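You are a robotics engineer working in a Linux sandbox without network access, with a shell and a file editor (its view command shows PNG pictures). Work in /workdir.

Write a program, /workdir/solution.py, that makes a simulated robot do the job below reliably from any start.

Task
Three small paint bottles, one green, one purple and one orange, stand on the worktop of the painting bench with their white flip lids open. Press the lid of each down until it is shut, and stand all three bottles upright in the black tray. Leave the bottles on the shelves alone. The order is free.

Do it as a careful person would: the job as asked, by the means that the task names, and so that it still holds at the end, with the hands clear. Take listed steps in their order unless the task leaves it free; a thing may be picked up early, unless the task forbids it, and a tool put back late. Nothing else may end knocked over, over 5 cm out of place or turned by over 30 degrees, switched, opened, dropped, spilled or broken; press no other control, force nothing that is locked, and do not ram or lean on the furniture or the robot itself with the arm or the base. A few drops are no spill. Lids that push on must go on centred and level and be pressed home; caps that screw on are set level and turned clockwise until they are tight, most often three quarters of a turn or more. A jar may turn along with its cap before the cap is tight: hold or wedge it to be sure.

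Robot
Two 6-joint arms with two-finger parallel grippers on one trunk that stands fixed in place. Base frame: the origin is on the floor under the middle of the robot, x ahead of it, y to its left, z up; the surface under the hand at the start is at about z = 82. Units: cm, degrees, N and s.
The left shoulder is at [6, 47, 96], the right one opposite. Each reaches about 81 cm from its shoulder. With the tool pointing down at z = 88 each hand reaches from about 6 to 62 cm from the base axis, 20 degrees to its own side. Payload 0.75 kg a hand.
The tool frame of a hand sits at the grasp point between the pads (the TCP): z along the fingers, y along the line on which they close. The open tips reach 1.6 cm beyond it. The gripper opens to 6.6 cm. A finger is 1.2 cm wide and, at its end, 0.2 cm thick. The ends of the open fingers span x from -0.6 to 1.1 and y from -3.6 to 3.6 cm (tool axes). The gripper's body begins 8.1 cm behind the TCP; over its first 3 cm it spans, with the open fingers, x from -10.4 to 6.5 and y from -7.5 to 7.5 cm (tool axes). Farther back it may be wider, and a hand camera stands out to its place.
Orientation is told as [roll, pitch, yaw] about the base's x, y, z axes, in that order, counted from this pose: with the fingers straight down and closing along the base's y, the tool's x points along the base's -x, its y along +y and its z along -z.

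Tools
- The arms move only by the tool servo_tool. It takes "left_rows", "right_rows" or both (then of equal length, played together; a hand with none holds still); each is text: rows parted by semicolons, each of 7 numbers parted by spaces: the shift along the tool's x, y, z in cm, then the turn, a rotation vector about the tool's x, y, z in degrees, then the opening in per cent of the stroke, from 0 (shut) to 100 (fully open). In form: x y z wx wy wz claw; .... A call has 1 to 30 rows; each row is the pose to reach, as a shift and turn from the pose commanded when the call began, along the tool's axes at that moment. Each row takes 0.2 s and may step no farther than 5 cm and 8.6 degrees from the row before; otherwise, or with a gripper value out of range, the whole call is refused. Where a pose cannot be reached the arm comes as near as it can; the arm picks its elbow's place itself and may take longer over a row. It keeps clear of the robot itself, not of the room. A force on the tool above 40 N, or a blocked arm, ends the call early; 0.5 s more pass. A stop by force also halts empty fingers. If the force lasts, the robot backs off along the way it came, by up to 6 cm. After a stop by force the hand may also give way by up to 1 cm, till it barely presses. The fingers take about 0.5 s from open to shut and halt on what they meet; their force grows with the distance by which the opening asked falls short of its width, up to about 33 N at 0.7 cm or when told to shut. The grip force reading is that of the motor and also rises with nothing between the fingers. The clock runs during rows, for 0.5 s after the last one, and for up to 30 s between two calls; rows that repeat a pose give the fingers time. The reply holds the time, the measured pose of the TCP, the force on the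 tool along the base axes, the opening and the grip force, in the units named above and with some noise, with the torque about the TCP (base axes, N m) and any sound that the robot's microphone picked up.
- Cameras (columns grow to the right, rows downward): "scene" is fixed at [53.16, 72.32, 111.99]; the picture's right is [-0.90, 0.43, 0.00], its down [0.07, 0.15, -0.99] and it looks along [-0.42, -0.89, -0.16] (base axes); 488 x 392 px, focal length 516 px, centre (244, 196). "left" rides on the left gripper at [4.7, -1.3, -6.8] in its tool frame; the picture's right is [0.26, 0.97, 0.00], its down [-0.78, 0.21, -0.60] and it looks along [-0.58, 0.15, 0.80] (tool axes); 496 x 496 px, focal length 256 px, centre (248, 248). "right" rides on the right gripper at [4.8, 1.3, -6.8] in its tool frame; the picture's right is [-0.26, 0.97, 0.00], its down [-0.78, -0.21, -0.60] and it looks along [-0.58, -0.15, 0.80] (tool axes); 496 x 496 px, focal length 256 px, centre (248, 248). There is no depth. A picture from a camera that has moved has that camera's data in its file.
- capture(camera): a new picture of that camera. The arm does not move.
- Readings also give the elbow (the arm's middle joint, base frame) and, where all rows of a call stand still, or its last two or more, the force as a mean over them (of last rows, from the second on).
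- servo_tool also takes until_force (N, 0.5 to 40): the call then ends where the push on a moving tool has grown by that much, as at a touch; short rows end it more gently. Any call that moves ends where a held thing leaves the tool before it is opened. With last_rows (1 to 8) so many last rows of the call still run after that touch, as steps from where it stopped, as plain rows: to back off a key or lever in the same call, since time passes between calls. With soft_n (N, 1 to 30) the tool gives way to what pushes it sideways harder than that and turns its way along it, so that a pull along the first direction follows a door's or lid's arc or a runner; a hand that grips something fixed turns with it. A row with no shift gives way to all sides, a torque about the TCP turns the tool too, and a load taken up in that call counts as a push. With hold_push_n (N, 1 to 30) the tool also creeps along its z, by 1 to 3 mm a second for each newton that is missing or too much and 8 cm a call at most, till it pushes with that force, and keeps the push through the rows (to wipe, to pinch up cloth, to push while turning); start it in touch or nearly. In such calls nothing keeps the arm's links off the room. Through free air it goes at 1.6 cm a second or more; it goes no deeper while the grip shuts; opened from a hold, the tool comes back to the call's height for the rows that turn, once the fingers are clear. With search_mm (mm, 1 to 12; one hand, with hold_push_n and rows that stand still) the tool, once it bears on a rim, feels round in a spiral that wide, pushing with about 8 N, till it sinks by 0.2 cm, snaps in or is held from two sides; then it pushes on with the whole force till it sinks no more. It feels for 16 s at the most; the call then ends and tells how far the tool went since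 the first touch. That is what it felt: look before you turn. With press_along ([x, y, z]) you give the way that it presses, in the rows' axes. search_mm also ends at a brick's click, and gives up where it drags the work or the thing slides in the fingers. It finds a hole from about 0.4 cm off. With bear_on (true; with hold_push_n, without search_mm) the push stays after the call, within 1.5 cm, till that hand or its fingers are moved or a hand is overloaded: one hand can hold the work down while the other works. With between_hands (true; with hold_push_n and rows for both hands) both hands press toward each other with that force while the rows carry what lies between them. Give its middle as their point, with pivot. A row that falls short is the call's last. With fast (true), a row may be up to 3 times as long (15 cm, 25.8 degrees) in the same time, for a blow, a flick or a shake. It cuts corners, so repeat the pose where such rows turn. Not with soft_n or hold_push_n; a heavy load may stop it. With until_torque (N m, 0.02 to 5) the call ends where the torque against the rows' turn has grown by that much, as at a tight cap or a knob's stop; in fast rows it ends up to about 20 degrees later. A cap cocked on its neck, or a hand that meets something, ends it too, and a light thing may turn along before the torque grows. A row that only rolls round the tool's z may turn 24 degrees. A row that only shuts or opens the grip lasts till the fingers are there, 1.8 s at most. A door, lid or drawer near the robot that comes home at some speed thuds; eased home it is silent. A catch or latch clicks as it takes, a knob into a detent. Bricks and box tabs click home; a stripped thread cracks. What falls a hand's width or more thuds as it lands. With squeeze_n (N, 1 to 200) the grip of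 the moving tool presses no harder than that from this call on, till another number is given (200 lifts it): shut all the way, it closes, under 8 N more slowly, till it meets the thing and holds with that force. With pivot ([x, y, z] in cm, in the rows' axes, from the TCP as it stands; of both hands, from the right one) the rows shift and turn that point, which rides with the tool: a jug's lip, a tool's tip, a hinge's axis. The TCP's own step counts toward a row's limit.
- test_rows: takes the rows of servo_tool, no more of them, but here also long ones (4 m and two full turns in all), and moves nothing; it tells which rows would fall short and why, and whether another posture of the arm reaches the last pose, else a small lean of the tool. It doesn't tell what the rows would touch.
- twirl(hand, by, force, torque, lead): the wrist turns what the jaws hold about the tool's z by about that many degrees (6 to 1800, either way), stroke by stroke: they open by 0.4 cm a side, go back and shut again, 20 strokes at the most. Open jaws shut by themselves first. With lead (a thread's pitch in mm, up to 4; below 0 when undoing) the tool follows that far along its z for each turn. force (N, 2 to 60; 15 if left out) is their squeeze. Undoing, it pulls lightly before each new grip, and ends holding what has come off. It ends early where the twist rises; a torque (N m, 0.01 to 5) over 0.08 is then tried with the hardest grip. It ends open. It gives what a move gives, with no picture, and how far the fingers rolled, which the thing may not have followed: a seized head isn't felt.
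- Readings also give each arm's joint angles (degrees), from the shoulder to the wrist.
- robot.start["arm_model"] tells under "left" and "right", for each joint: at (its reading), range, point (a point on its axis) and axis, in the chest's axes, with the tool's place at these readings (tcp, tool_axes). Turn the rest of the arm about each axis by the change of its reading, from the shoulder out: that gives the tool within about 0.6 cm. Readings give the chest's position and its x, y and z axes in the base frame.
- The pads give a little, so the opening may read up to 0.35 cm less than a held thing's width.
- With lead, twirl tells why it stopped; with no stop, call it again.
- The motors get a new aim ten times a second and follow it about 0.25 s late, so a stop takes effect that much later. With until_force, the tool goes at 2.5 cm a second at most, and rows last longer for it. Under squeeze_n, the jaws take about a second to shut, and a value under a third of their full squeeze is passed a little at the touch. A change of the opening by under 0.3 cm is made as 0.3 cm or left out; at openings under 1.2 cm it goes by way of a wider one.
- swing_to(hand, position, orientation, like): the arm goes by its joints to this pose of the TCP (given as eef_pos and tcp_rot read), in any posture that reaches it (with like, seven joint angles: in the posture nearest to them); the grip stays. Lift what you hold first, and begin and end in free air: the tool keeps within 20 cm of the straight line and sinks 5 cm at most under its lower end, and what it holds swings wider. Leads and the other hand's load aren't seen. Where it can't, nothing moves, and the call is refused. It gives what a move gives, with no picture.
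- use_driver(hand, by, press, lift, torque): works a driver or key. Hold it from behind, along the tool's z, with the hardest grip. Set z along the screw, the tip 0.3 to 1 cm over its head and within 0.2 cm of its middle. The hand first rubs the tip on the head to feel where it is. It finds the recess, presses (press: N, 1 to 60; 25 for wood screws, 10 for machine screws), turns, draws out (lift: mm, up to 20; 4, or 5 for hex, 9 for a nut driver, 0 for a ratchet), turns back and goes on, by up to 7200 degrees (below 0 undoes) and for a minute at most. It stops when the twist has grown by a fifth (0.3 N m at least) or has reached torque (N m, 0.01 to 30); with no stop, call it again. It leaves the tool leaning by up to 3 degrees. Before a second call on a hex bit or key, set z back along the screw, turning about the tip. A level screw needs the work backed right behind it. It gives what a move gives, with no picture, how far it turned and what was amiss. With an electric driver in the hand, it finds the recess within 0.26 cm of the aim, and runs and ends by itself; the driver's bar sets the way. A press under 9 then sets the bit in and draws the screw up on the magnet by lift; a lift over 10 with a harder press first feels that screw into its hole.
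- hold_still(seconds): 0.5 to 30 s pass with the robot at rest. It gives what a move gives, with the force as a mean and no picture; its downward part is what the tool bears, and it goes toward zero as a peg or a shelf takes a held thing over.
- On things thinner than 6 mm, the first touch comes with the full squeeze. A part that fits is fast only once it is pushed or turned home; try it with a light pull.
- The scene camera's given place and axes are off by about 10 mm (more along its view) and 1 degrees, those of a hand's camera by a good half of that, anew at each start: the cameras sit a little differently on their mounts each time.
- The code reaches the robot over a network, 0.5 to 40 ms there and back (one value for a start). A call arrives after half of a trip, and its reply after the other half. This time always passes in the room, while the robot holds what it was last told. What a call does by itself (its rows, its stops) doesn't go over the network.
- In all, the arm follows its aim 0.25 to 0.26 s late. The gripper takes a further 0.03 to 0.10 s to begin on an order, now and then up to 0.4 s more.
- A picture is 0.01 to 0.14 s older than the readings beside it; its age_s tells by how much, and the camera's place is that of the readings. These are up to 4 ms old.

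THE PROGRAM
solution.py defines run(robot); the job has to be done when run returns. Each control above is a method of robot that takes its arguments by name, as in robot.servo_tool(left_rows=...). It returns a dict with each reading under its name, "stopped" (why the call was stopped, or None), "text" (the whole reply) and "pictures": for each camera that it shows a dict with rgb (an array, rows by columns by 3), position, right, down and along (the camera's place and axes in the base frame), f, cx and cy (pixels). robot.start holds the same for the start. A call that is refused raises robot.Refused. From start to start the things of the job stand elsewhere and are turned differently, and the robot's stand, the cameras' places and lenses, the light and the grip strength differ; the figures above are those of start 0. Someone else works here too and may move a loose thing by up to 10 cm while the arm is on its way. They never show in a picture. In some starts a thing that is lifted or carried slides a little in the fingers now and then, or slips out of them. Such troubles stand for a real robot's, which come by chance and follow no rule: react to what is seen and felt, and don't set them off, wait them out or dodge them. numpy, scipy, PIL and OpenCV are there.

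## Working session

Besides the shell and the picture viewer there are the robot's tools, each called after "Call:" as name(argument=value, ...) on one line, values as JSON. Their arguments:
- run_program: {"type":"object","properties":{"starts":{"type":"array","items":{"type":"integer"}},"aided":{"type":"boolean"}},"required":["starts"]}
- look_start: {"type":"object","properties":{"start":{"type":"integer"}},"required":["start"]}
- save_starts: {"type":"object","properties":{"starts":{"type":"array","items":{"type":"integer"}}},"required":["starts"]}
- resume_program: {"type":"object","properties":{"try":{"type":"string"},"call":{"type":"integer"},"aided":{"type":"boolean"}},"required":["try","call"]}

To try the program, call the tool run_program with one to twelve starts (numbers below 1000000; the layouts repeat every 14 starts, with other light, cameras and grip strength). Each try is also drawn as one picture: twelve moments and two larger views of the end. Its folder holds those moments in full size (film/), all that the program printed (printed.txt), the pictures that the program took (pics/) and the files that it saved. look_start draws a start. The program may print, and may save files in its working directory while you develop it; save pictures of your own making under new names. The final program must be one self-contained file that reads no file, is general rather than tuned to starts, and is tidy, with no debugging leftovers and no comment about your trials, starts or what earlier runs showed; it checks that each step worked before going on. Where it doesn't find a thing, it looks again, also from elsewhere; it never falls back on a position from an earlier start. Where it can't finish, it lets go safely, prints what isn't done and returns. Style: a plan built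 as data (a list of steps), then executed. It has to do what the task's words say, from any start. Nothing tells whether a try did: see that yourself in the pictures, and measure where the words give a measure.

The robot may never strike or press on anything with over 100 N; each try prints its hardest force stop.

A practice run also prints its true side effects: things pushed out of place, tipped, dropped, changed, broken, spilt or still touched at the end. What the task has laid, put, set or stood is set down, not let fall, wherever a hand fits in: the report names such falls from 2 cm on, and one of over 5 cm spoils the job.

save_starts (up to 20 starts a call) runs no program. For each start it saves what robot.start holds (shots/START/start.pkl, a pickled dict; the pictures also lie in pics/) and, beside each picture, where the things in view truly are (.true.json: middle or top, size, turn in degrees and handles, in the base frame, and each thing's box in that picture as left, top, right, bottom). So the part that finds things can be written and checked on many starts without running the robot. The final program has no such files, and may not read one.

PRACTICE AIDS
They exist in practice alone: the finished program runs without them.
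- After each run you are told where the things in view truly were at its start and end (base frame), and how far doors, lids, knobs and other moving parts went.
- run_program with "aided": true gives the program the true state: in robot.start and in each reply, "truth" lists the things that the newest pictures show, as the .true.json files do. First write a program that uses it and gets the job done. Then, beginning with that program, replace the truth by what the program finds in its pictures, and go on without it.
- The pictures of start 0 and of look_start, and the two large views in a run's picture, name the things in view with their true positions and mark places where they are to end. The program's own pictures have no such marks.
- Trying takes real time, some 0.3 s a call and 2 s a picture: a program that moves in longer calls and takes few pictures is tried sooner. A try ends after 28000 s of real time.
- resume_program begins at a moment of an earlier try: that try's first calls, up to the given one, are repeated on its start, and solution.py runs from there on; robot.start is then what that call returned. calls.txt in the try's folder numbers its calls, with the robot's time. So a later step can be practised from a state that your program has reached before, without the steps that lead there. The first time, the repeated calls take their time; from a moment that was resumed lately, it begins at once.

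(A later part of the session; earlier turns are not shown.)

```bash
cd /workdir/dev; cat core.py
```

```text
import copy
import itertools
import math

import cv2
import numpy as np
from scipy.spatial.transform import Rotation

UP = np.array([0.0, 0.0, 1.0])
TOOL_DOWN = np.diag([-1.0, 1.0, -1.0])
FULL_OPENING = 6.6
TIP = 1.6                       # the fingertips lie this far beyond the TCP


class Trouble(Exception):
    """A step could not be carried out."""


def unit(v):
    return v / np.linalg.norm(v)


def turn(vector):
    """Matrix of a rotation vector given in degrees."""
    return cv2.Rodrigues(np.radians(np.asarray(vector, float)))[0]


def turn_of(matrix):
    return Rotation.from_matrix(matrix).as_rotvec(degrees=True)


def heading(angle):
    return np.array([math.cos(math.radians(angle)), math.sin(math.radians(angle)), 0.0])


def angle_of(v):
    return math.degrees(math.atan2(v[1], v[0]))


def wrap(angle):
    return (angle + 180.0) % 360.0 - 180.0


def tool_axes(yaw, pitch=0.0, roll=0.0):
    return turn([0, 0, yaw]) @ turn([0, pitch, 0]) @ turn([roll, 0, 0]) @ TOOL_DOWN


def righting(axis, wanted):
    """The shortest turn (a rotation vector) that takes one direction to another."""
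    normal = np.cross(axis, wanted)
    return normal / (np.linalg.norm(normal) + 1e-9) * math.degrees(math.atan2(np.linalg.norm(normal), axis @ wanted))


def angle_about(axis, a, b):
    """The angle about an axis that takes a to b."""
    return math.degrees(math.atan2(np.linalg.det([axis, a, b]), a @ b - (a @ axis) * (b @ axis)))


# ---------------------------------------------------------------- the arms

class Kinematics:
    """Forward and closed-form inverse kinematics from the robot's own arm model."""

    JOINTS = [0, 1, 3, 4, 5, 6]

    def __init__(self, model, chest):
        self.home = np.array(model["at"])[self.JOINTS]
        self.limits = np.array(model["range"])[self.JOINTS]
        self.points = np.array(model["point"])[self.JOINTS] + chest
        self.axes = np.array([unit(np.array(model["axis"][j])) for j in self.JOINTS])
        self.tcp = np.array(model["tcp"]) + chest
        self.tool = Rotation.from_matrix(np.array(model["tool_axes"]).T).as_matrix()
        self.shoulder, elbow, wrist = self.points[[1, 2, 4]]
        self.upper, self.fore = np.linalg.norm(elbow - self.shoulder), np.linalg.norm(wrist - elbow)
        self.hand = self.tool.T @ (self.tcp - wrist)
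        self.home_triangle = self.triangle(wrist)

    def triangle(self, wrist):
        """Bearing, elevation of the upper arm and angle at the elbow that put the wrist there."""
        v = wrist - self.shoulder
        a, b, d = self.upper, self.fore, np.linalg.norm(v)
        if not abs(a - b) + 1 < d < a + b:
            return None
        rise = math.asin(v[2] / d) + math.acos((a * a + d * d - b * b) / (2 * a * d))
        return np.degrees([math.atan2(v[1], v[0]), rise, math.acos((a * a + b * b - d * d) / (2 * a * b))])

    def chain(self, q):
        rot, shift, axes, points = np.eye(3), np.zeros(3), [], []
        for axis, point, angle in zip(self.axes, self.points, q - self.home):
            axes.append(rot @ axis)
            points.append(rot @ point + shift)
            step = turn(axis * angle)
            shift = shift + rot @ (point - step @ point)
            rot = rot @ step
        return rot @ self.tcp + shift, rot @ self.tool, np.array(axes), np.array(points)

    def pose(self, q):
        return self.chain(q)[:2]

    def jacobian(self, q):
        p, _, axes, points = self.chain(q)
        return np.vstack([np.cross(axes, p - points).T, axes.T])

    def solve(self, p, rot, near=None):
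        """Joint angles (elbow up) for a pose, or None; the last joint keeps to the turn of 'near'."""
        triangle = self.triangle(p - rot @ self.hand)
        if triangle is None:
            return None
        axes, change = self.axes, np.zeros(6)
        change[:3] = wrap(triangle - self.home_triangle) * [axes[0][2], -1, -1]
        rest = (turn(axes[0] * change[0]) @ turn(axes[1] * (change[1] + change[2]))).T @ rot @ self.tool.T
        last = rest @ axes[5]
        bend = math.degrees(math.acos(np.clip(axes[3] @ last, -1, 1)) - math.acos(axes[3] @ axes[5]))
        change[4] = bend * np.sign(angle_about(axes[4], axes[3], axes[5]))
        bent = turn(axes[4] * change[4])
        change[3] = angle_about(axes[3], bent @ axes[5], last)
        change[5] = angle_about(axes[5], axes[4], (turn(axes[3] * change[3]) @ bent).T @ rest @ axes[4])
        q = self.home + change
        middle = 0.0 if near is None else near[5]
        q[5] = middle + wrap(q[5] - middle)
        return q

    def margin(self, q):
        """Degrees left to the nearest joint limit or singular posture."""
        if q is None:
            return -1.0
        return min((q - self.limits[:, 0]).min(), (self.limits[:, 1] - q).min(), q[4] - 8.0, q[2] - 14.0)


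class Arm:
    """One arm. Each joint trails its command by a friction lag, which is led in every row."""

    def __init__(self, robot, side):
        self.robot, self.side, self.clicks = robot, side, 0
        self.kin = Kinematics(robot.start["arm_model"][side], np.array(robot.start["chest position"]))
        self.read(robot.start)
        self.opening = FULL_OPENING
        self.command = self.neutral_command()

    def read(self, reply):
        self.reply = reply
        self.clicks += "click" in reply.get("text", "")
        self.p = np.array(reply[self.side + "_eef_pos"])
        roll, pitch, yaw = reply[self.side + "_tcp_rot"]
        self.rot = tool_axes(yaw, pitch, roll)
        self.width = reply[self.side + "_gripper_width"]
        angles = np.array(reply[self.side + "_joint angles"])[Kinematics.JOINTS]
        exact = self.kin.solve(self.p, self.rot, angles)
        self.q = angles if exact is None else exact

    def lag_range(self, q):
        """Each joint's lag (reading minus command) when it turns forwards and when it turns back."""
        lever = -self.kin.jacobian(q)[2, 1]
        return (np.array([-0.2, -1.55 + 0.031 * lever, -0.68, -0.15, 0.3, -0.2]),
                np.array([0.2, max(-1.15 + 0.075 * lever, 0.4), 0.15, 0.15, 0.87, 0.2]))

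    def neutral_command(self):
        """The command under which the arm stays where it is, whether it touches something or not."""
        return self.q - np.mean(self.lag_range(self.q), axis=0)

    def follow(self, poses, opening=None, rest=1, free=True, **options):
        """Play a list of poses, then rest for some rows. Returns why it stopped early, or None."""
        if opening is not None:
            self.opening = opening
        q, lag, commands = self.q, self.q - self.command, []
        sure = np.zeros(6)
        for p, rot in poses:
            new = self.kin.solve(p, rot, q)
            if self.kin.margin(new) < 0:
                raise Trouble("a pose is out of the %s arm's reach" % self.side)
            low, high = self.lag_range(new)
            step = new - q
            lag = np.clip(lag - 10 * step, np.minimum(low, np.where(step > 0, low, lag)),
                          np.maximum(high, np.where(step < 0, high, lag)))
            sure = np.where(sure * step >= 0, sure + step, step)
            q = new
            commands.append(q - lag)
        stopped = self.send(commands + [commands[-1]] * rest, **options)
        if free and not stopped:
            self.command = self.command + 0.7 * (np.abs(sure) > 0.4) * (self.q - q)
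        return stopped

    def send(self, commands, **options):
        rows, last = [], self.command
        for command in commands:
            (a, a_rot), (b, b_rot) = self.kin.pose(last), self.kin.pose(command)
            parts = max(1, math.ceil(max(np.linalg.norm(b - a) / 4.5, np.linalg.norm(turn_of(a_rot.T @ b_rot)) / 8.0)))
            rows += [last + (command - last) * (k + 1) / parts for k in range(parts)]
            last = command
        claw = 100 * self.opening / FULL_OPENING
        for first in range(0, len(rows), 22):
            p0, rot0 = self.kin.pose(self.command)
            text = []
            for row in rows[first:first + 22]:
                p, rot = self.kin.pose(row)
                text.append(" ".join("%.3f" % v for v in [*rot0.T @ (p - p0), *turn_of(rot0.T @ rot), claw]))
            self.read(self.robot.servo_tool(**{self.side + "_rows": "; ".join(text)}, **options))
            self.command = row
            if self.reply["stopped"]:
                self.command = self.neutral_command()
                return self.reply["stopped"]
        return None

    def line(self, p, rot, step=2.5):
        """Poses along a straight line; the orientation goes the way that the joints allow."""
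        end = self.kin.solve(p, rot)
        if self.kin.margin(end) < 0:
            raise Trouble("a pose is out of the %s arm's reach" % self.side)
        swing = np.linalg.norm(turn_of(self.rot.T @ rot))
        wide = swing > 60 or abs(end[5] - self.q[5]) > 120
        count = max(1, math.ceil(max(np.linalg.norm(p - self.p) / step, swing / 7.0, wide * abs(end[5] - self.q[5]) / 7.0)))
        poses = []
        for share in np.arange(1, count + 1) / count:
            between = (self.kin.pose(self.q + share * (end - self.q))[1] if wide
                       else self.rot @ turn(share * turn_of(self.rot.T @ rot)))
            poses.append((self.p + share * (p - self.p), between))
        return poses

    def move(self, p, rot=None, step=2.5, within=None, **options):
        """Go straight to a pose; with 'within' (cm), correct until the readings are that near."""
        rot = self.rot if rot is None else rot
        stopped = self.follow(self.line(p, rot, step), **options)
        for _ in range(3):
            if stopped or within is None or np.linalg.norm(self.p - p) < within:
                break
            stopped = self.follow([(p, rot)], **options)
        return stopped

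    def grip(self, opening, rest=4, **options):
        self.opening = opening
        self.send([self.command] * rest, **options)

    def release(self, opening):
        """Take the push off what is held, so that the hand does not drop, then open the fingers."""
        self.send([self.neutral_command()] * 2)
        self.grip(opening)
```

```bash
cd /workdir/dev; sed -n 1,480p task.py
```

```text
# ---------------------------------------------------------------- the hands

TRAVEL_HEIGHT = 96.5            # a travelling hand stays above this, clear of all that stands on the bench
HAND_BOXES = np.array([[[-10.4, -7.5, -30.0], [6.5, 7.5, -8.1]], [[2.7, -3.3, -8.1], [6.7, 3.3, -5.8]]])
HAND_CORNERS = np.vstack([grid(box[:, 0], np.linspace(*box[:, 1], 3), box[1:, 2]) for box in HAND_BOXES])


def box_distance(points, boxes):
    outside = np.maximum(boxes[:, None, 0] - points, points - boxes[:, None, 1]).clip(min=0)
    return np.linalg.norm(outside, axis=2).min()


def apart(a, b):
    """The distance between places, seen from above."""
    return np.linalg.norm((a - b)[..., :2], axis=-1)


class Hand(Arm):
    """An arm with its camera."""

    def __init__(self, robot, side):
        super().__init__(robot, side)
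        shot = robot.start["pictures"][side]
        self.camera = self.rot.T @ (np.array(shot["position"]) - self.p)
        self.sight = self.rot.T @ unit(np.array(shot["along"]) - 0.5 * np.array(shot["down"]))
        self.correction = np.zeros(6)
        self.rest = np.array([30.0, 45.0 * np.sign(self.kin.shoulder[1]), 110.0])

    def shot(self):
        return self.robot.capture(camera=self.side)["pictures"][self.side]

    def picture(self):
        return Picture(self.shot(), self.correction).without(finger_parts(self.p, self.rot, self.width, back=7.5))

    def calibrate(self, pictures):
        """Find how the camera sits from where the open fingers show. Returns whether they were found."""
        picture = pictures[-1]
        picture.tone = np.max([other.tone for other in pictures], axis=0)
        dark = ramp(picture.tone[:, :, 0], math.log(125), math.log(100))
        fingers = finger_parts(self.p, self.rot, self.width)
        picture.clear[:] = 0
        for finger in fingers:
            cv2.circle(picture.clear, np.int32(picture.project(finger[0])), 120, 1.0, -1)

        def shape(x):
            return [picture.position + ((finger - picture.position) @ picture.axes.T - x[:3]) @ turn(x[3:]).T @ picture.axes
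                    for finger in fingers]

        fits = [fit_outline(picture, shape, [0.4, 0.4, 1.0, 0.5, 0.5, 0.5], [dark, dark], (40, 25, 12, 6, 3, 3),
                            start=[0, 0, depth, 0, 0, 0]) for depth in (-1.5, 0.0, 1.5)]
        self.correction, found = max(fits, key=lambda fit: fit[1][:, 1].sum())
        return (found[:, 1] > 0.8 * found[:, 0] + 1).all()

    def reaches(self, p, rot, margin=3.0):
        return self.kin.margin(self.kin.solve(p, rot)) > margin

    def bearing(self, p):
        return angle_of(p - self.kin.shoulder)

    def distance(self, p):
        return apart(p, self.kin.shoulder)

    def raised(self, p, rot):
        """The pose lifted to travel height, and drawn in as far as that takes."""
        lowest = p[2] + min((HAND_CORNERS @ rot[2]).min(), TIP * rot[2, 2] - 3.6 * abs(rot[2, 1]))
        p = p + UP * max(0.0, TRAVEL_HEIGHT - lowest)
        for back in np.arange(0.0, 10.0, 0.5):
            if self.reaches(p - back * heading(self.bearing(p)), rot, 0.5):
                return p - back * heading(self.bearing(p)), rot
        return p, rot

    def travel(self, p, rot, **options):
        """Go to a pose over the tops of everything."""
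        first, last = self.raised(self.p, self.rot), self.raised(p, rot)
        a, b = self.kin.solve(*first, self.q), self.kin.solve(*last)
        if self.kin.margin(a) < 0 or self.kin.margin(b) < 0:
            raise Trouble("a pose is out of the %s arm's reach" % self.side)
        count = 1 + int(max(np.linalg.norm(last[0] - first[0]) / 3.0, np.abs(b - a).max() / 7.0))
        poses = [self.raised(*self.kin.pose(q)) for q in np.linspace(a, b, count + 1)]
        poses += [(point, rot) for point in np.linspace(last[0], p, 2 + int(np.linalg.norm(last[0] - p) / 1.5))[1:]]
        self.expect(self.follow(poses, **options))

    def go(self, p, rot=None, **options):
        self.expect(self.move(p, rot, **options))

    def expect(self, stopped):
        if stopped:
            raise Trouble("the %s arm was %s" % (self.side, stopped))

    def back_out(self, distance):
        """Draw the fingers straight back, as far of the way as the arm can."""
        for way in np.arange(distance, 0.0, -1.0):
            if self.reaches(self.p - way * self.rot[:, 2], self.rot, 0.5):
                return self.go(self.p - way * self.rot[:, 2], step=1.2)

    def park(self):
        if np.linalg.norm(self.p - self.rest) > 3:
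            self.travel(self.rest, tool_axes(0), opening=FULL_OPENING)

    def view(self, target, distance, slant, swing=0.0):
        """Put the camera where the target shows above the fingers, seen at a slant from the vertical."""
        for elbow, share, more in grid([52.0, 0.0], [1.0, 0.5, 0.0], np.arange(0, 45, 5)):
            rot = tool_axes(self.bearing(target) + share * swing, 10.0 - slant - more)
            p, _ = self.raised(target - rot @ (distance * self.sight + self.camera), rot)
            if self.reaches(p, rot) and self.kin.solve(p, rot)[2] > elbow:
                return self.travel(p, rot, opening=FULL_OPENING)
        raise Trouble("the %s camera cannot be brought to bear" % self.side)


# ---------------------------------------------------------------- what is known of the bench

SURVEY = [(38, 22), (38, -24), (36, 0), (49, 22), (49, -26), (38, 42), (38, -44), (50, 0), (52, 42), (52, -44),
          (27, 20), (27, -20), (27, 0)]
GROUND = grid(np.arange(10.0, 76.0), np.arange(-70.0, 71.0), [TABLE]).reshape(66, 141, 3)
LID_ANGLES = (0.0, 15.0, 30.0, 45.0, 60.0, 80.0, LID_OPEN, 125.0, 148.0)
LID_SHUT = 10.0


class Bench:
    """The bottles, the tray and the free room, as the hands' cameras have seen them."""

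    def __init__(self, hands):
        self.hands = hands
        self.bottles, self.tray = {}, None
        self.shut = set()
        self.seen_from = {}
        self.swings = {colour: itertools.cycle((0, 45, -45)) for colour in COLOURS}
        self.bare = np.zeros(GROUND.shape[:2], np.float32)
        self.free = np.zeros_like(self.bare)

    def take(self, hand):
        """Make room for a hand by parking the other."""
        for other in self.hands:
            if other is not hand:
                other.park()
        return hand

    def nearest_hand(self, p):
        return min(self.hands, key=lambda hand: hand.distance(p))

    def others(self, colour):
        return [bottle for name, bottle in self.bottles.items() if name != colour]

    def in_tray(self, bottle):
        return bottle.stands() and self.tray.holds(bottle.top, -BODY_RADIUS)

    def has_room(self, colour, spot, gap):
        return all(apart(spot, other.spheres()).min() > gap for other in self.others(colour))

    def floor(self, p):
        """The spot on the worktop or in the tray under a point."""
        return np.array([*p[:2], TABLE + Tray.FLOOR * self.tray.holds(p)])

    def free_room(self, points):
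        """How far the worktop is bare around some points (rows by columns by 3)."""
        return sample(self.free, (points - GROUND[0, 0])[..., 1::-1])

    def look(self, hand):
        """Take a picture, and add what it shows of bare worktop to the map of free room."""
        picture = hand.picture()
        near = np.linalg.norm(GROUND - picture.position, axis=2) < 55
        self.bare = np.maximum(self.bare, near * sample(picture.wood * picture.clear, picture.project(GROUND)))
        for bottle in self.bottles.values():
            self.bare[apart(GROUND[:, :, None], bottle.spheres()).min(axis=2) < 3.5] = 1
        known = self.bare if self.tray is None else np.maximum(self.bare, self.tray.holds(GROUND, 2.0))
        self.free = cv2.distanceTransform(np.uint8(cv2.blur(known, (3, 3)) > 0.45), cv2.DIST_L2, 5)
        return picture

    def record(self, picture, bottle):
        self.bottles[bottle.colour] = bottle.levelled()
        self.seen_from[bottle.colour] = np.linalg.norm(bottle.top - picture.position)
        return self.bottles[bottle.colour]

    def record_tray(self, picture, tray):
        self.tray = tray.levelled()
        self.seen_from["tray"] = np.linalg.norm(tray.middle - picture.position)

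    def is_news(self, name, picture, old, new):
        """Whether a thing is seen from nearer than before, or too far from its old place for an error of sight."""
        distance = np.linalg.norm(new - picture.position)
        return distance < self.seen_from[name] or apart(new, old) > 0.5 + 0.09 * distance

    def note(self, picture, wanted=()):
        """Search a picture for the tray and the bottles. Returns the names of what it shows."""
        seen = set()
        for colour in COLOURS:
            old = self.bottles.get(colour)
            lids = [old.lid if old else LID_OPEN]
            if colour in wanted and colour not in self.shut:
                lids += [lid for lid in (LID_OPEN, 45.0, 0.0) if abs(lid - lids[0]) > 15]
            poses = (False, True) if old and (colour in wanted or not old.stands()) else (False,)
            found = [find_bottle(picture, colour, lids, lying) for lying in poses]
            new = max(filter(None, found), key=lambda bottle: bottle.merit, default=None)
            if new and np.linalg.norm(new.top - picture.position) < 45:
                seen.add(colour)
                if not old or new.stands() != old.stands() or self.is_news(colour, picture, old.top, new.top):
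                    self.record(picture, new)
        tray = find_tray(picture)
        if tray:
            seen.add("tray")
            if not self.tray or self.is_news("tray", picture, self.tray.middle, tray.middle):
                self.record_tray(picture, tray)
        return seen

    def search(self, names):
        """Look over the bench, first where these things last were. Returns those that were not found."""
        missing = set(names)
        last = {colour: bottle.waist() for colour, bottle in self.bottles.items()}
        if self.tray:
            last["tray"] = self.tray.middle
        spots = [last[name][:2] for name in sorted(missing & set(last))] + SURVEY
        spots = [np.array([x, y, TABLE + 4]) for x, y in spots]
        while missing and spots:
            if missing <= set(last):
                spots.sort(key=lambda spot: min(apart(spot, last[name]) for name in missing))
            spot = spots.pop(0)
            hand = self.take(self.nearest_hand(spot))
            hand.view(spot, 34.0, 35.0)
            missing -= self.note(self.look(hand), missing)
        return missing

    def track(self, picture, colour, reach, lids=(), swing=12):
        """Find a bottle again near where it was; None if it is not there."""
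        old = self.bottles[colour]
        distance = np.linalg.norm(old.top - picture.position)
        view = picture.without([part for other in self.others(colour) for part in other.parts()
                                if np.linalg.norm(other.top - picture.position) < distance])
        shut = colour in self.shut
        lids = [0.0] if shut else [old.lid] + [lid for lid in lids if abs(lid - old.lid) > 8]
        guesses = [Bottle(colour, old.top, old.axes @ turn([0, 0, angle]), lid) for lid in lids
                   for angle in (np.arange(-swing, swing + 1, 12) if lid > LID_SHUT else [0])]
        slant = 3.5 if old.stands() else 8.0
        new = best_bottle(view, guesses, reach, [1, 1, 0.8, slant, slant, 12, 0.1 if shut else 8], support=0.5)
        if new is None or new.stands() != old.stands():
            return None
        areas = paint_areas(view, new)
        return None if max(areas.values()) > 2 * areas[colour] + 1 else self.record(picture, new)

    def inspect(self, colour):
        """Look closely at a bottle, searching for it if need be."""
        for _ in range(4):
            waist = self.bottles[colour].waist()
            hand = self.take(self.nearest_hand(waist))
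            hand.view(waist + 1.5 * UP, 17.0 if self.bottles[colour].stands() else 22.0, 28.0, next(self.swings[colour]))
            picture = self.look(hand)
            seen = self.note(picture)
            bottle = self.track(picture, colour, 3.0, LID_ANGLES, 180)
            if bottle and apart(bottle.waist(), waist) < 5:
                return bottle
            if colour not in seen and self.search([colour]):
                break
        raise Trouble("the %s bottle could not be made out" % colour)


# ---------------------------------------------------------------- planning the hands' poses

LID_PRESSABLE, LID_FOLDED = 58.0, 42.0
LONGEST_STROKE = 33.0           # over a wider turn the hand strays from its reading enough to lift the bottle
PINCH_OPENING, GRASP_OPENING = 4.8, 5.2
CARRY_LIFT = 4.2                # of a carried bottle over the worktop: just over the tray's rim


class OutOfReach(Trouble):
    """No hand can do a step with the bottle where it is."""


def pinch_pose(bottle, flip, lean, roll):
    """Fingers on both sides of the lid; the hand leans toward the hinge and rolls in the lid's plane."""
    normal = bottle.axes @ turn([0, bottle.lid, 0]) @ UP
    rot = turn(roll * normal) @ bottle.axes @ turn([0, lean, 0]) @ turn([0, 0, flip]) @ TOOL_DOWN
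    return bottle.on_lid([0, 0, 0.4]) - 1.0 * rot[:, 2], rot


def folded_pose(bottle, p, rot, angle):
    hinge, swing = bottle.point(HINGE), turn(-angle * bottle.axes[:, 1])
    return hinge + swing @ (p - hinge), swing @ rot


def press_pose(bottle, rot, lid):
    """The shut fingers' tip on the lid's top, near its front."""
    normal = bottle.axes @ turn([0, lid, 0]) @ UP
    tip = bottle.on_lid([-0.55, 0, 0.8], lid) + normal * (np.abs(normal @ rot) @ [0.5, 0.15, 0])
    return tip - TIP * rot[:, 2], rot


def grasp_pose(bottle, rot):
    """Fingers on both sides of the waist; a lying bottle is taken square, with the tips clear of the worktop."""
    if bottle.stands():
        return bottle.waist(), rot
    across = unit(np.cross(bottle.axes[:, 2], UP))
    rot = turn(righting(rot[:, 1], across * np.sign(across @ rot[:, 1]))) @ rot
    return bottle.waist() - 0.8 * rot[:, 2], rot


class Planner:
    """Chooses, for each thing to be done, the hand and the pose with the most room."""

    def __init__(self, bench):
        self.bench, self.hands = bench, bench.hands

    def cost(self, hand, poses, colour, opening, slack=0.0, carried=False):
        """How awkward the worst of some poses at a bottle is; infinite if one is out of reach or touches something."""
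        half = opening / 2
        boxes = np.vstack([HAND_BOXES, [[[-1.2, -half - 0.8, -2.0], [1.5, half + 0.8, TIP]],
                                        [[-2.4, -half - 2.0, -8.1], [3.2, half + 2.0, -2.0]]]])
        worst, q = 0.0, None
        for p, rot in poses:
            q = hand.kin.solve(p, rot, q)
            margin = hand.kin.margin(q)
            if margin < 4 - 6 * slack:
                return math.inf
            corners = p + HAND_CORNERS @ rot.T
            gap = min([(corners[:, 2] - TABLE - 1.0 - Tray.HEIGHT * self.bench.tray.holds(corners, 2.0)).min()]
                      + [box_distance((bottle.spheres() - p) @ rot, HAND_BOXES if name == colour else boxes) - BODY_RADIUS
                         for name, bottle in self.bench.bottles.items() if not (carried and name == colour)])
            if gap < 0.7 - slack:
                return math.inf
            clutter = ramp(self.bench.free_room(corners[None])[0], 3.0, 0.0) * ramp(corners[:, 0], 25.0, 30.0)
            low = ramp(corners[:, 2], 95.0, 88.0) * (0.2 + clutter)
            stretch = ramp(q[2], 62.0, 30.0)        # a straight elbow turns its friction into a large force reading
            worst = max(worst, 15 * ramp(margin, 14.0, 4.0) + 50 * stretch + 25 * ramp(gap, 2.0, 0.5) + 40 * low.max())
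        return worst

    def cheapest(self, options, colour, opening, carried=False):
        """Of options (bias, hand, poses, choice), the least sum of bias and cost, with its hand and choice."""
        best = (math.inf, None, None)
        for bias, hand, poses, choice in sorted(options, key=lambda option: option[0]):
            if bias >= best[0]:
                break
            total = bias + self.cost(hand, poses, colour, opening, carried=carried)
            if total < best[0]:
                best = total, hand, choice
        return best

    def choose(self, options, colour, opening):
        _, hand, choice = self.cheapest(options, colour, opening)
        if hand is None:
            raise OutOfReach("no hand can get at the %s bottle" % colour)
        return hand, choice

    def fold(self, bottle):
        """The hand, its pinch and the angle of the stroke that swing the lid forward."""
        def poses(p, rot, stroke):
            yield p - 5.5 * rot[:, 2], rot
            for angle in np.linspace(0, stroke, 4):
                last, last_rot = folded_pose(bottle, p, rot, angle)
                yield last, last_rot
            yield last - 5.5 * last_rot[:, 2], last_rot

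        needed, options = bottle.lid - LID_FOLDED, []
        needed /= math.ceil(needed / LONGEST_STROKE)
        for pinch in grid([0, 180], np.arange(-30, 51, 5), [0, -15, 15, -30, 30]):
            p, rot = pinch_pose(bottle, *pinch)
            for hand, stroke in itertools.product(self.hands, {needed, min(needed, 20.0)}):
                bias = abs(pinch[1] - stroke / 2) / 2 + abs(pinch[2]) + pinch[0] / 60 + 2 * (needed - stroke)
                options.append((bias + hand.distance(p) / 2, hand, poses(p, rot, stroke), (pinch, stroke)))
        return self.choose(options, bottle.colour, PINCH_OPENING)

    def press(self, bottle):
        """The hand and its turn for pressing the lid; its camera is to see the lid from the side."""
        options = []
        for hand, (lean, swing) in itertools.product(self.hands, grid(np.arange(0, 51, 10), np.arange(-180, 180, 15))):
            rot = tool_axes(hand.bearing(bottle.top) + swing, -lean)
            first, last = press_pose(bottle, rot, bottle.lid)[0], press_pose(bottle, rot, 0.0)[0]
            bias = lean + abs(swing) / 15 + 12 * abs(rot[:, 1] @ bottle.axes[:, 1]) + hand.distance(bottle.top) / 2
            options.append((bias, hand, [(first - 6 * rot[:, 2], rot), (first, rot), (last - 2 * UP, rot)], rot))
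        return self.choose(options, bottle.colour, 0.0)

    @staticmethod
    def visit(p, rot):
        """The poses by which a hand comes to a bottle and lifts it, or sets it down and leaves it."""
        return [(p - 8 * rot[:, 2], rot), (p - 4 * rot[:, 2], rot), (p - 0.5 * UP, rot), (p + (CARRY_LIFT + 0.3) * UP, rot)]

    def ways_up(self, bottle, hands, leans):
        """Options for taking a lying bottle and swinging it upright where it is."""
        swing, along = righting(bottle.axes[:, 2], UP), turn([0, 0, angle_of(bottle.axes[:, 2])])
        for hand, (flip, lean) in itertools.product(hands, grid([0, 180], leans)):
            p, rot = grasp_pose(bottle, along @ turn([0, lean, 0]) @ turn([0, 0, flip]) @ TOOL_DOWN)
            end = np.array([*p[:2], TABLE + BOTTLE_HEIGHT - GRASP_DEPTH + 0.4])
            arc = [(p + share * (end - p) + CARRY_LIFT * UP, turn(share * swing) @ rot) for share in np.linspace(0, 1, 5)]
            yield hand.distance(p) / 2, hand, self.visit(p, rot) + arc + self.visit(end, arc[-1][1]), rot

    def stand_up(self, bottle):
        """The hand and its turn at the grasp for standing a bottle up."""
        return self.choose(self.ways_up(bottle, self.hands, np.arange(20, 46, 3)), bottle.colour, GRASP_OPENING)

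    def tray_spots(self, hand, colour):
        """Free spots in the tray with their biases: room is kept on the near side for bottles still to come."""
        tray, others = self.bench.tray, self.bench.others(colour)
        waiting = sum(self.bench.nearest_hand(other.top) is hand for other in others if not tray.holds(other.top))
        row = sorted((tray.point([x, 0, Tray.FLOOR]) for x in (-6.3, 0, 6.3)), key=hand.distance)
        row = [spot for spot in row if self.bench.has_room(colour, spot, 4.0)] or row
        wanted = row[min(waiting, len(row) - 1)]
        spots = tray.point(grid(np.linspace(-6.3, 6.3, 7), [-2.8, 0, 2.8], [Tray.FLOOR]))
        return [(5 * apart(spot, wanted), spot) for spot in spots if self.bench.has_room(colour, spot, 5.2)]

    def bench_spots(self, hand, colour):
        """Roomy spots on the worktop, as near to the tray as that allows."""
        tray, spots = self.bench.tray, grid(np.arange(28.0, 45.0, 4), np.arange(-48.0, 49.0, 4), [TABLE])
        room = np.min([self.bench.free_room(spots[None])[0]]
                      + [apart(spots[:, None], other.spheres()).min(axis=1) - 3 for other in self.bench.others(colour)], axis=0)
        biases = apart(spots, tray.middle) + np.abs(spots[:, 0] - 36) + 60 * ramp(room, 10.0, 5.0) + 30 * tray.holds(spots, 9.0)
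        return [(biases[k], spots[k]) for k in np.argsort(biases) if room[k] > 5 and not tray.holds(spots[k], 6.0)][:12]

    def drop(self, hand, bottle, rot, spots):
        """The cheapest of some spots for a bottle that is taken with this turn: the cost, the spot and the turn there.

        A lying bottle is laid across the arm's bearing, so that it can be stood up next.
        """
        options, foot = [], np.array([*bottle.waist()[:2], bottle.lowest()])
        front = angle_of(-rot[:, 0] if bottle.stands() else bottle.axes[:, 2])
        swings = np.arange(-120, 121, 15) if bottle.stands() else (-95, -70, 70, 95)
        for (bias, spot), swing in itertools.product(spots(hand, bottle.colour), swings):
            yaw = turn([0, 0, hand.bearing(spot) + swing - front])
            there = bottle.moved(yaw, foot, spot)
            if not bottle.stands():
                bias += self.cheapest(self.ways_up(there, [hand], [32]), bottle.colour, GRASP_OPENING, carried=True)[0]
            options.append((bias + abs(swing) / 10, hand, self.visit(*grasp_pose(there, yaw @ rot)), (spot, yaw @ rot)))
        total, _, choice = self.cheapest(options, bottle.colour, GRASP_OPENING, carried=True)
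        return total, choice

    def carry(self, bottle, spots):
        """The hand and its turn at the grasp with which a bottle can go to one of some spots."""
        best, along = (math.inf,), angle_of(bottle.axes[:, 2])
        for lean, hand in itertools.product(range(10, 56, 5) if bottle.stands() else (0, 15, -15, 30), self.hands):
            if abs(lean) >= best[0]:
                continue
            bearing, options = hand.bearing(bottle.top), []
            for yaw in bearing + np.arange(-120, 121, 15) if bottle.stands() else (along, along + 180):
                p, rot = grasp_pose(bottle, tool_axes(yaw, -lean))
                options.append((abs(lean) + abs(wrap(yaw - bearing)) / 10, hand, self.visit(p, rot), rot))
            total, _, rot = self.cheapest(options, bottle.colour, GRASP_OPENING)
            if total < best[0]:
                total += self.drop(hand, bottle, rot, spots)[0]
                if total < best[0]:
                    best = total, hand, rot
        if best[0] == math.inf:
            raise OutOfReach("no hand can carry the %s bottle there" % bottle.colour)
        return best[1:]

    def route(self, load, spot, rot):
        """Poses that take a held bottle over a spot, low and round other things."""
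        hand, colour, start = load.hand, load.pose.colour, load.bottle().waist()
        vias = np.vstack([(start + spot) / 2, grid(np.arange(22.0, 60.0, 2), np.arange(-56.0, 57.0, 2), [TABLE])])
        shares = np.linspace(0, 1, 16)[:, None]
        ways = np.concatenate([start + shares * (vias - start)[:, None], vias[:, None] + shares * (spot - vias)[:, None]], axis=1)
        ways[:, :, 2] = TABLE + CARRY_LIFT
        toll = 1 + 3 * ramp(self.bench.free_room(ways), 5.0, 1.0)
        for other in self.bench.others(colour):
            gaps = apart(ways[:, :, None], other.spheres()).min(axis=2) - (0 if load.bottle().stands() else 4)
            toll += 8 * ramp(gaps, 6.5, 4.5) + 200 * ramp(gaps, 4.8, 3.8)
        lengths = np.linalg.norm(np.diff(ways, axis=1), axis=2)
        swing = turn_of(rot @ hand.rot.T)
        swings = [swing] if np.linalg.norm(swing) < 90 else [swing, swing - 360 * unit(swing)]
        for k, swing in itertools.product(np.argsort((lengths * toll[:, 1:]).sum(axis=1))[:150], swings):
            along = np.append(0, np.cumsum(lengths[k] + 1e-6))
            count = 2 + int(max(along[-1] / 1.5, np.linalg.norm(swing) / 5))
            eased = (1 - np.cos(np.linspace(0, math.pi, count + 1)[1:])) / 2
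            poses = [load.hand_pose(np.array([np.interp(share * along[-1], along, way) for way in ways[k].T]),
                                    turn(share * swing) @ hand.rot) for share in eased]
            if self.cost(hand, poses, colour, 2 * BODY_RADIUS, slack=0.5, carried=True) < math.inf:
                return poses
        raise Trouble("there is no way to carry the %s bottle" % colour)


# ---------------------------------------------------------------- the job

FAILURES, ROUNDS = 8, 16        # a bottle is given up after so many failed steps, the job after so many plans


class Job:
    """The steps of the work, and the handling they are made of."""

    def __init__(self, robot):
        self.hands = [Hand(robot, "left"), Hand(robot, "right")]
        self.bench = Bench(self.hands)
        self.planner = Planner(self.bench)
        self.load = None
```

```bash
cd /workdir/dev; sed -n 480,800p task.py
```

```text
        self.load = None
        self.done = set()
        self.presses = dict.fromkeys(COLOURS, 0)
        self.failures = dict.fromkeys(COLOURS, 0)

    # ------------------------------------------------------------ handling

    def sight(self, hand, colour, reach, lids=()):
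        bottle = self.bench.track(self.bench.look(hand), colour, reach, lids)
        if bottle is None:
            raise Trouble("the %s bottle is not where it was" % colour)
        return bottle

    def approach(self, hand, colour, p, rot, gap, opening):
        """Go to a gap's distance from a pose, and look at the bottle from there."""
        self.bench.take(hand).travel(p - gap * rot[:, 2], rot, opening=opening)
        return self.sight(hand, colour, 3.0, LID_ANGLES)

    def close_in(self, hand, bottle, pose_for, gaps):
        """Go on to a pose at a bottle, along the fingers, looking again after each move aside and at each gap."""
        for gap, next_gap in zip(gaps, gaps[1:] + (0.0,)):
            for _ in range(2):
                p, rot = pose_for(bottle)
                if np.linalg.norm(np.cross(p - hand.p, rot[:, 2])) < 0.7:
                    break
                hand.go(p - gap * rot[:, 2], rot, step=1.2)
                bottle = self.sight(hand, bottle.colour, 1.5)
            p, rot = pose_for(bottle)
            if self.planner.cost(hand, [(p, rot)], bottle.colour, hand.opening, slack=0.6) == math.inf:
                raise Trouble("there is no room for the hand at the %s bottle" % bottle.colour)
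            hand.go(p - next_gap * rot[:, 2], rot, step=1.0, within=0.15)
            if next_gap:
                bottle = self.sight(hand, bottle.colour, 1.5)
        return bottle

    def fold(self, bottle):
        """Swing the lid forward between the fingers: pushed from behind, it would tip the bottle over.

        As the hand turns it strays from its reading; a look from each end of the stroke shows by how much.
        """
        hand, (pinch, stroke) = self.planner.fold(bottle)
        colour, lid, first = bottle.colour, bottle.lid, pinch_pose(bottle, *pinch)
        from_end = self.approach(hand, colour, *folded_pose(bottle, *first, stroke), 5.5, PINCH_OPENING)
        if abs(from_end.lid - lid) > 15:
            return
        bottle = self.approach(hand, colour, *first, 5.5, PINCH_OPENING)
        stray = np.clip(from_end.top - bottle.top, -1.0, 1.0)
        bottle = self.close_in(hand, bottle, lambda seen: pinch_pose(seen, *pinch), (5.5, 2.0))
        hand.grip(0.0, squeeze_n=22)
        if not 1.8 < hand.width < 3.0:
            raise Trouble("the %s bottle's lid was missed" % colour)
        poses = []
        for share in np.linspace(0, 1, 10)[1:]:
            p, rot = folded_pose(bottle, hand.p, hand.rot, share * stroke)
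            poses.append((p + share * stray - (0.1 + 0.4 * share) * UP, rot))       # the push keeps the bottle on its foot
        hand.expect(hand.follow(poses, free=False))
        bottle.lid -= stroke
        hand.release(PINCH_OPENING)
        hand.back_out(5.0)

    def press(self, bottle):
        """Press the lid down along its arc with the shut fingers until it clicks."""
        hand, rot = self.planner.press(bottle)
        colour, clicks = bottle.colour, hand.clicks

        def above(seen):
            return press_pose(seen, rot, seen.lid)[0] + 0.8 * UP

        bottle = self.approach(hand, colour, above(bottle), rot, 3.5, FULL_OPENING)
        if bottle.lid > LID_PRESSABLE + 3:
            return
        hand.go(above(bottle) - 2.0 * rot[:, 2], rot, opening=0.0, step=0.7, rest=4)
        hand.go(above(bottle), rot, step=0.7, within=0.15)
        poses = [press_pose(bottle, rot, lid) for lid in np.linspace(bottle.lid, 0.0, 2 + int(abs(bottle.lid) / 5))]
        home = poses[-1][0]
        for depth in (0.3, 0.7, 1.1, 1.5, 1.9):
            hand.expect(hand.follow(poses + [(home - depth * UP, rot)], free=False))
            poses = []
            if hand.clicks > clicks or hand.p[2] - (home[2] - depth) > 1.2:
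                break
        self.presses[colour] += 1
        bottle.lid = 0.0
        hand.go(hand.p + 3.0 * UP, step=0.8)

    def pick(self, hand, bottle, rot):
        """Take a bottle by its waist and lift it."""
        colour = bottle.colour
        bottle = self.approach(hand, colour, *grasp_pose(bottle, rot), 8.0, GRASP_OPENING)
        bottle = self.close_in(hand, bottle, lambda seen: grasp_pose(seen, rot), (8.0, 4.0))
        hand.grip(0.0, squeeze_n=20)
        if not 2.7 < hand.width < 3.6:
            raise Trouble("the %s bottle was missed" % colour)
        self.load = Load(hand, bottle, hand.picture())
        hand.go(hand.p + CARRY_LIFT * UP, step=1.0)
        self.check_load()

    def check_load(self):
        """See how the bottle sits in the fingers. Returns the picture."""
        picture = self.load.hand.picture()
        if self.load.hand.width > 2.0:
            self.load.follow(picture)
        if self.load.hand.width < 2.0 or self.load.match < 0.5:
            raise Trouble("the %s bottle has slipped" % self.load.pose.colour)
        return picture

    def righted(self, rot):
        """The turn of the hand, nearest to this one, that has the held bottle upright, or level if it rather lies."""
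        axis = rot @ self.load.pose.axes[:, 2]
        return turn(righting(axis, UP if axis[2] > 0.55 else heading(angle_of(axis)))) @ rot

    def set_down(self, spot, rot):
        """Lower the held bottle until the hand no longer follows its command, and let go."""
        load, hand = self.load, self.load.hand
        p, rot = load.hand_pose(spot, rot)
        hand.go(p + 1.0 * UP, rot, step=0.8, within=0.3)
        for depth in (0.5, 1.0, 1.5, 2.0):
            hand.go(p - depth * UP, rot, step=0.3, free=False)
            if hand.p[2] - (p[2] - depth) > 0.35:
                break
        self.let_go()

    def let_go(self):
        load, hand = self.load, self.load.hand
        self.bench.bottles[load.pose.colour] = load.bottle().levelled()
        self.bench.seen_from[load.pose.colour] = math.inf
        self.load = None
        hand.release(GRASP_OPENING)
        hand.back_out(8.0)

    def clear_in_tray(self, picture, spot):
        """Sight the tray and the bottles in it from over a spot. Returns whether that spot is still a good one."""
        bench, colour = self.bench, self.load.pose.colour
        picture = picture.without(self.load.bottle().parts(), border=14)
        for other in bench.others(colour):
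            if bench.in_tray(other):
                bench.track(picture, other.colour, 2.0)
        view = picture.without([part for other in bench.others(colour) for part in other.parts()], border=14)
        tray = fit_tray(view, bench.tray, 0.15)
        if tray:
            bench.record_tray(view, tray)
        if not bench.tray.holds(spot, -3.2) or not bench.has_room(colour, spot, 4.5):
            return False
        pixels = view.project(spot + rings((2.6, 0), (1.8, 0), (1.0, 0))[None])
        clear = sample(view.clear, pixels)
        if (clear * (1 - sample(view.dark, pixels))).sum() > 0.15 * clear.sum() + 1:
            raise Trouble("the spot in the tray is not free")
        return True

    def carry(self, bottle, spots):
        """Take a bottle to the best of some spots."""
        hand, grasp = self.planner.carry(bottle, spots)
        self.pick(hand, bottle, grasp)
        for _ in range(3):
            _, choice = self.planner.drop(hand, bottle, grasp, spots)
            if choice is None:
                break
            spot, rot = choice
            hand.expect(hand.follow(self.planner.route(self.load, spot, self.righted(rot))))
            picture = self.check_load()
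            if not self.bench.tray.holds(spot) or self.clear_in_tray(picture, spot):
                return self.set_down(spot, self.righted(rot))
        raise Trouble("no spot for the %s bottle can be reached" % bottle.colour)

    def stand_up(self, bottle):
        """Swing a lying bottle upright and set it on its foot."""
        hand, rot = self.planner.stand_up(bottle)
        self.pick(hand, bottle, rot)
        spot = self.bench.floor(self.load.origin)
        swing = righting(self.load.bottle().axes[:, 2], UP)
        hand.expect(hand.follow([self.load.hand_pose(spot + 2.5 * UP, turn(share * swing) @ hand.rot)
                                 for share in np.linspace(0, 1, 24)[1:]]))
        self.check_load()
        self.set_down(spot, self.righted(hand.rot))

    def put_back(self):
        """Set the held bottle down where it was taken, or else on a roomy spot of the worktop."""
        load, hand = self.load, self.load.hand
        spots = [spot for _, spot in self.planner.bench_spots(hand, load.pose.colour)]
        spots = [self.bench.floor(load.origin)] * 2 + sorted(spots, key=lambda spot: apart(spot, hand.p))[:3]
        for spot in spots:
            if not self.load or hand.width < 2.0:
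                break
            load.follow(hand.picture())
            rot = self.righted(turn([0, 0, hand.bearing(spot) - hand.bearing(hand.p)]) @ hand.rot)
            try:
                if apart(load.bottle().waist(), spot) > 2:
                    hand.expect(hand.follow(self.planner.route(load, spot, rot)))
                self.set_down(spot, rot)
            except Trouble as trouble:
                print("put_back: %s" % trouble)
        if self.load and hand.width > 2.0:
            hand.move(hand.p - (load.bottle().lowest() - self.bench.floor(hand.p)[2]) * UP, step=0.4, free=False)
        if self.load:
            self.let_go()

    def recover(self):
        """Set down what is held, and draw the hands back."""
        if self.load:
            self.put_back()
        for hand in self.hands:
            if hand.p[2] < TRAVEL_HEIGHT:
                hand.grip(max(hand.opening, PINCH_OPENING))
                hand.back_out(6.0)

    # ------------------------------------------------------------ the steps

    def calibrate_cameras(self):
        self.clear_hands()
        for hand in self.hands:
            pictures = []
            for yaw, pitch in ((0, 0), (-35, -12), (25, 10), (-60, 5)):
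                hand.travel(hand.rest, tool_axes(yaw * np.sign(hand.rest[1]), pitch), opening=FULL_OPENING)
                pictures.append(Picture(hand.shot()))
                if len(pictures) > 1 and hand.calibrate(pictures):
                    break

    def find_things(self):
        missing = self.bench.search(["tray"] + self.colours_in_play())
        if "tray" in missing:
            raise Trouble("the tray was not found")
        for colour in missing:
            self.failures[colour] += FAILURES // 2

    def set_aside_for(self, action, colour, *arguments):
        """Do something with a bottle; where no hand can, first move it to a roomier spot."""
        try:
            action(self.bench.bottles[colour], *arguments)
        except OutOfReach:
            self.carry(self.bench.bottles[colour], self.planner.bench_spots)
            action(self.bench.inspect(colour), *arguments)

    def make_ready(self, colour):
        """Look at the bottle, and stand it up if it has fallen over."""
        if not self.bench.inspect(colour).stands():
            self.set_aside_for(self.stand_up, colour)
            if not self.bench.inspect(colour).stands():
                raise Trouble("the %s bottle does not stand" % colour)

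    def shut_lid(self, colour):
        for _ in range(8):
            if colour in self.bench.shut:
                return
            clicks, presses = sum(hand.clicks for hand in self.hands), self.presses[colour]
            self.set_aside_for(self.fold if self.bench.bottles[colour].lid > LID_PRESSABLE else self.press, colour)
            if sum(hand.clicks for hand in self.hands) > clicks:
                self.bench.shut.add(colour)
                self.bench.bottles[colour].lid = 0.0
            elif self.presses[colour] > presses:
                bottle = self.bench.inspect(colour)
                if not bottle.stands():
                    raise Trouble("the %s bottle has fallen over" % colour)
                if bottle.lid < LID_SHUT and presses:
                    self.bench.shut.add(colour)
        raise Trouble("the %s bottle's lid is not shut" % colour)

    def put_in_tray(self, colour):
        if not self.bench.in_tray(self.bench.bottles[colour]):
            self.set_aside_for(self.carry, colour, self.planner.tray_spots)
        self.confirm(colour)

    def confirm(self, colour):
        self.done.discard(colour)
        if not self.bench.in_tray(self.bench.inspect(colour)):
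            raise Trouble("the %s bottle does not stand in the tray" % colour)
        self.done.add(colour)

    def clear_hands(self):
        for hand in self.hands:
            hand.park()

    # ------------------------------------------------------------ the plan

    def colours_in_play(self):
        return [colour for colour in COLOURS if self.failures[colour] < FAILURES]

    def plan(self):
        """The steps still to be done; the bottle nearest to the tray goes first and clears the way for the next."""
        bench = self.bench
        colours = [colour for colour in self.colours_in_play() if colour in bench.bottles]
        colours.sort(key=lambda colour: (self.failures[colour] // 2, apart(bench.bottles[colour].top, bench.tray.middle)))
        steps = [(step, colour) for colour in colours if colour not in self.done
                 for step in (self.make_ready, self.shut_lid, self.put_in_tray)]
        return steps + [(self.confirm, colour) for colour in colours]


def run(robot):
    job = Job(robot)

    def execute(steps):
        """Carry out steps until one fails. Returns whether all worked."""
        for step, *colour in steps:
            try:
                step(*colour)
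            except (Trouble, robot.Refused) as trouble:
                print("%s: %s" % (step.__name__, trouble))
                if colour:
                    job.failures[colour[0]] += 1
                if step != job.recover:
                    execute([(job.recover,)])
                return False
        return True

    execute([(job.calibrate_cameras,)])
    for _ in range(ROUNDS):
        if execute([(job.find_things,)]) and execute(job.plan()) and job.done >= set(job.colours_in_play()):
            break
    execute([(job.clear_hands,)])
    for colour in COLOURS:
        if colour not in job.bench.shut:
            print("Not done: the %s bottle's lid is not shut." % colour)
        if colour not in job.done:
            print("Not done: the %s bottle does not stand in the tray." % colour)
```

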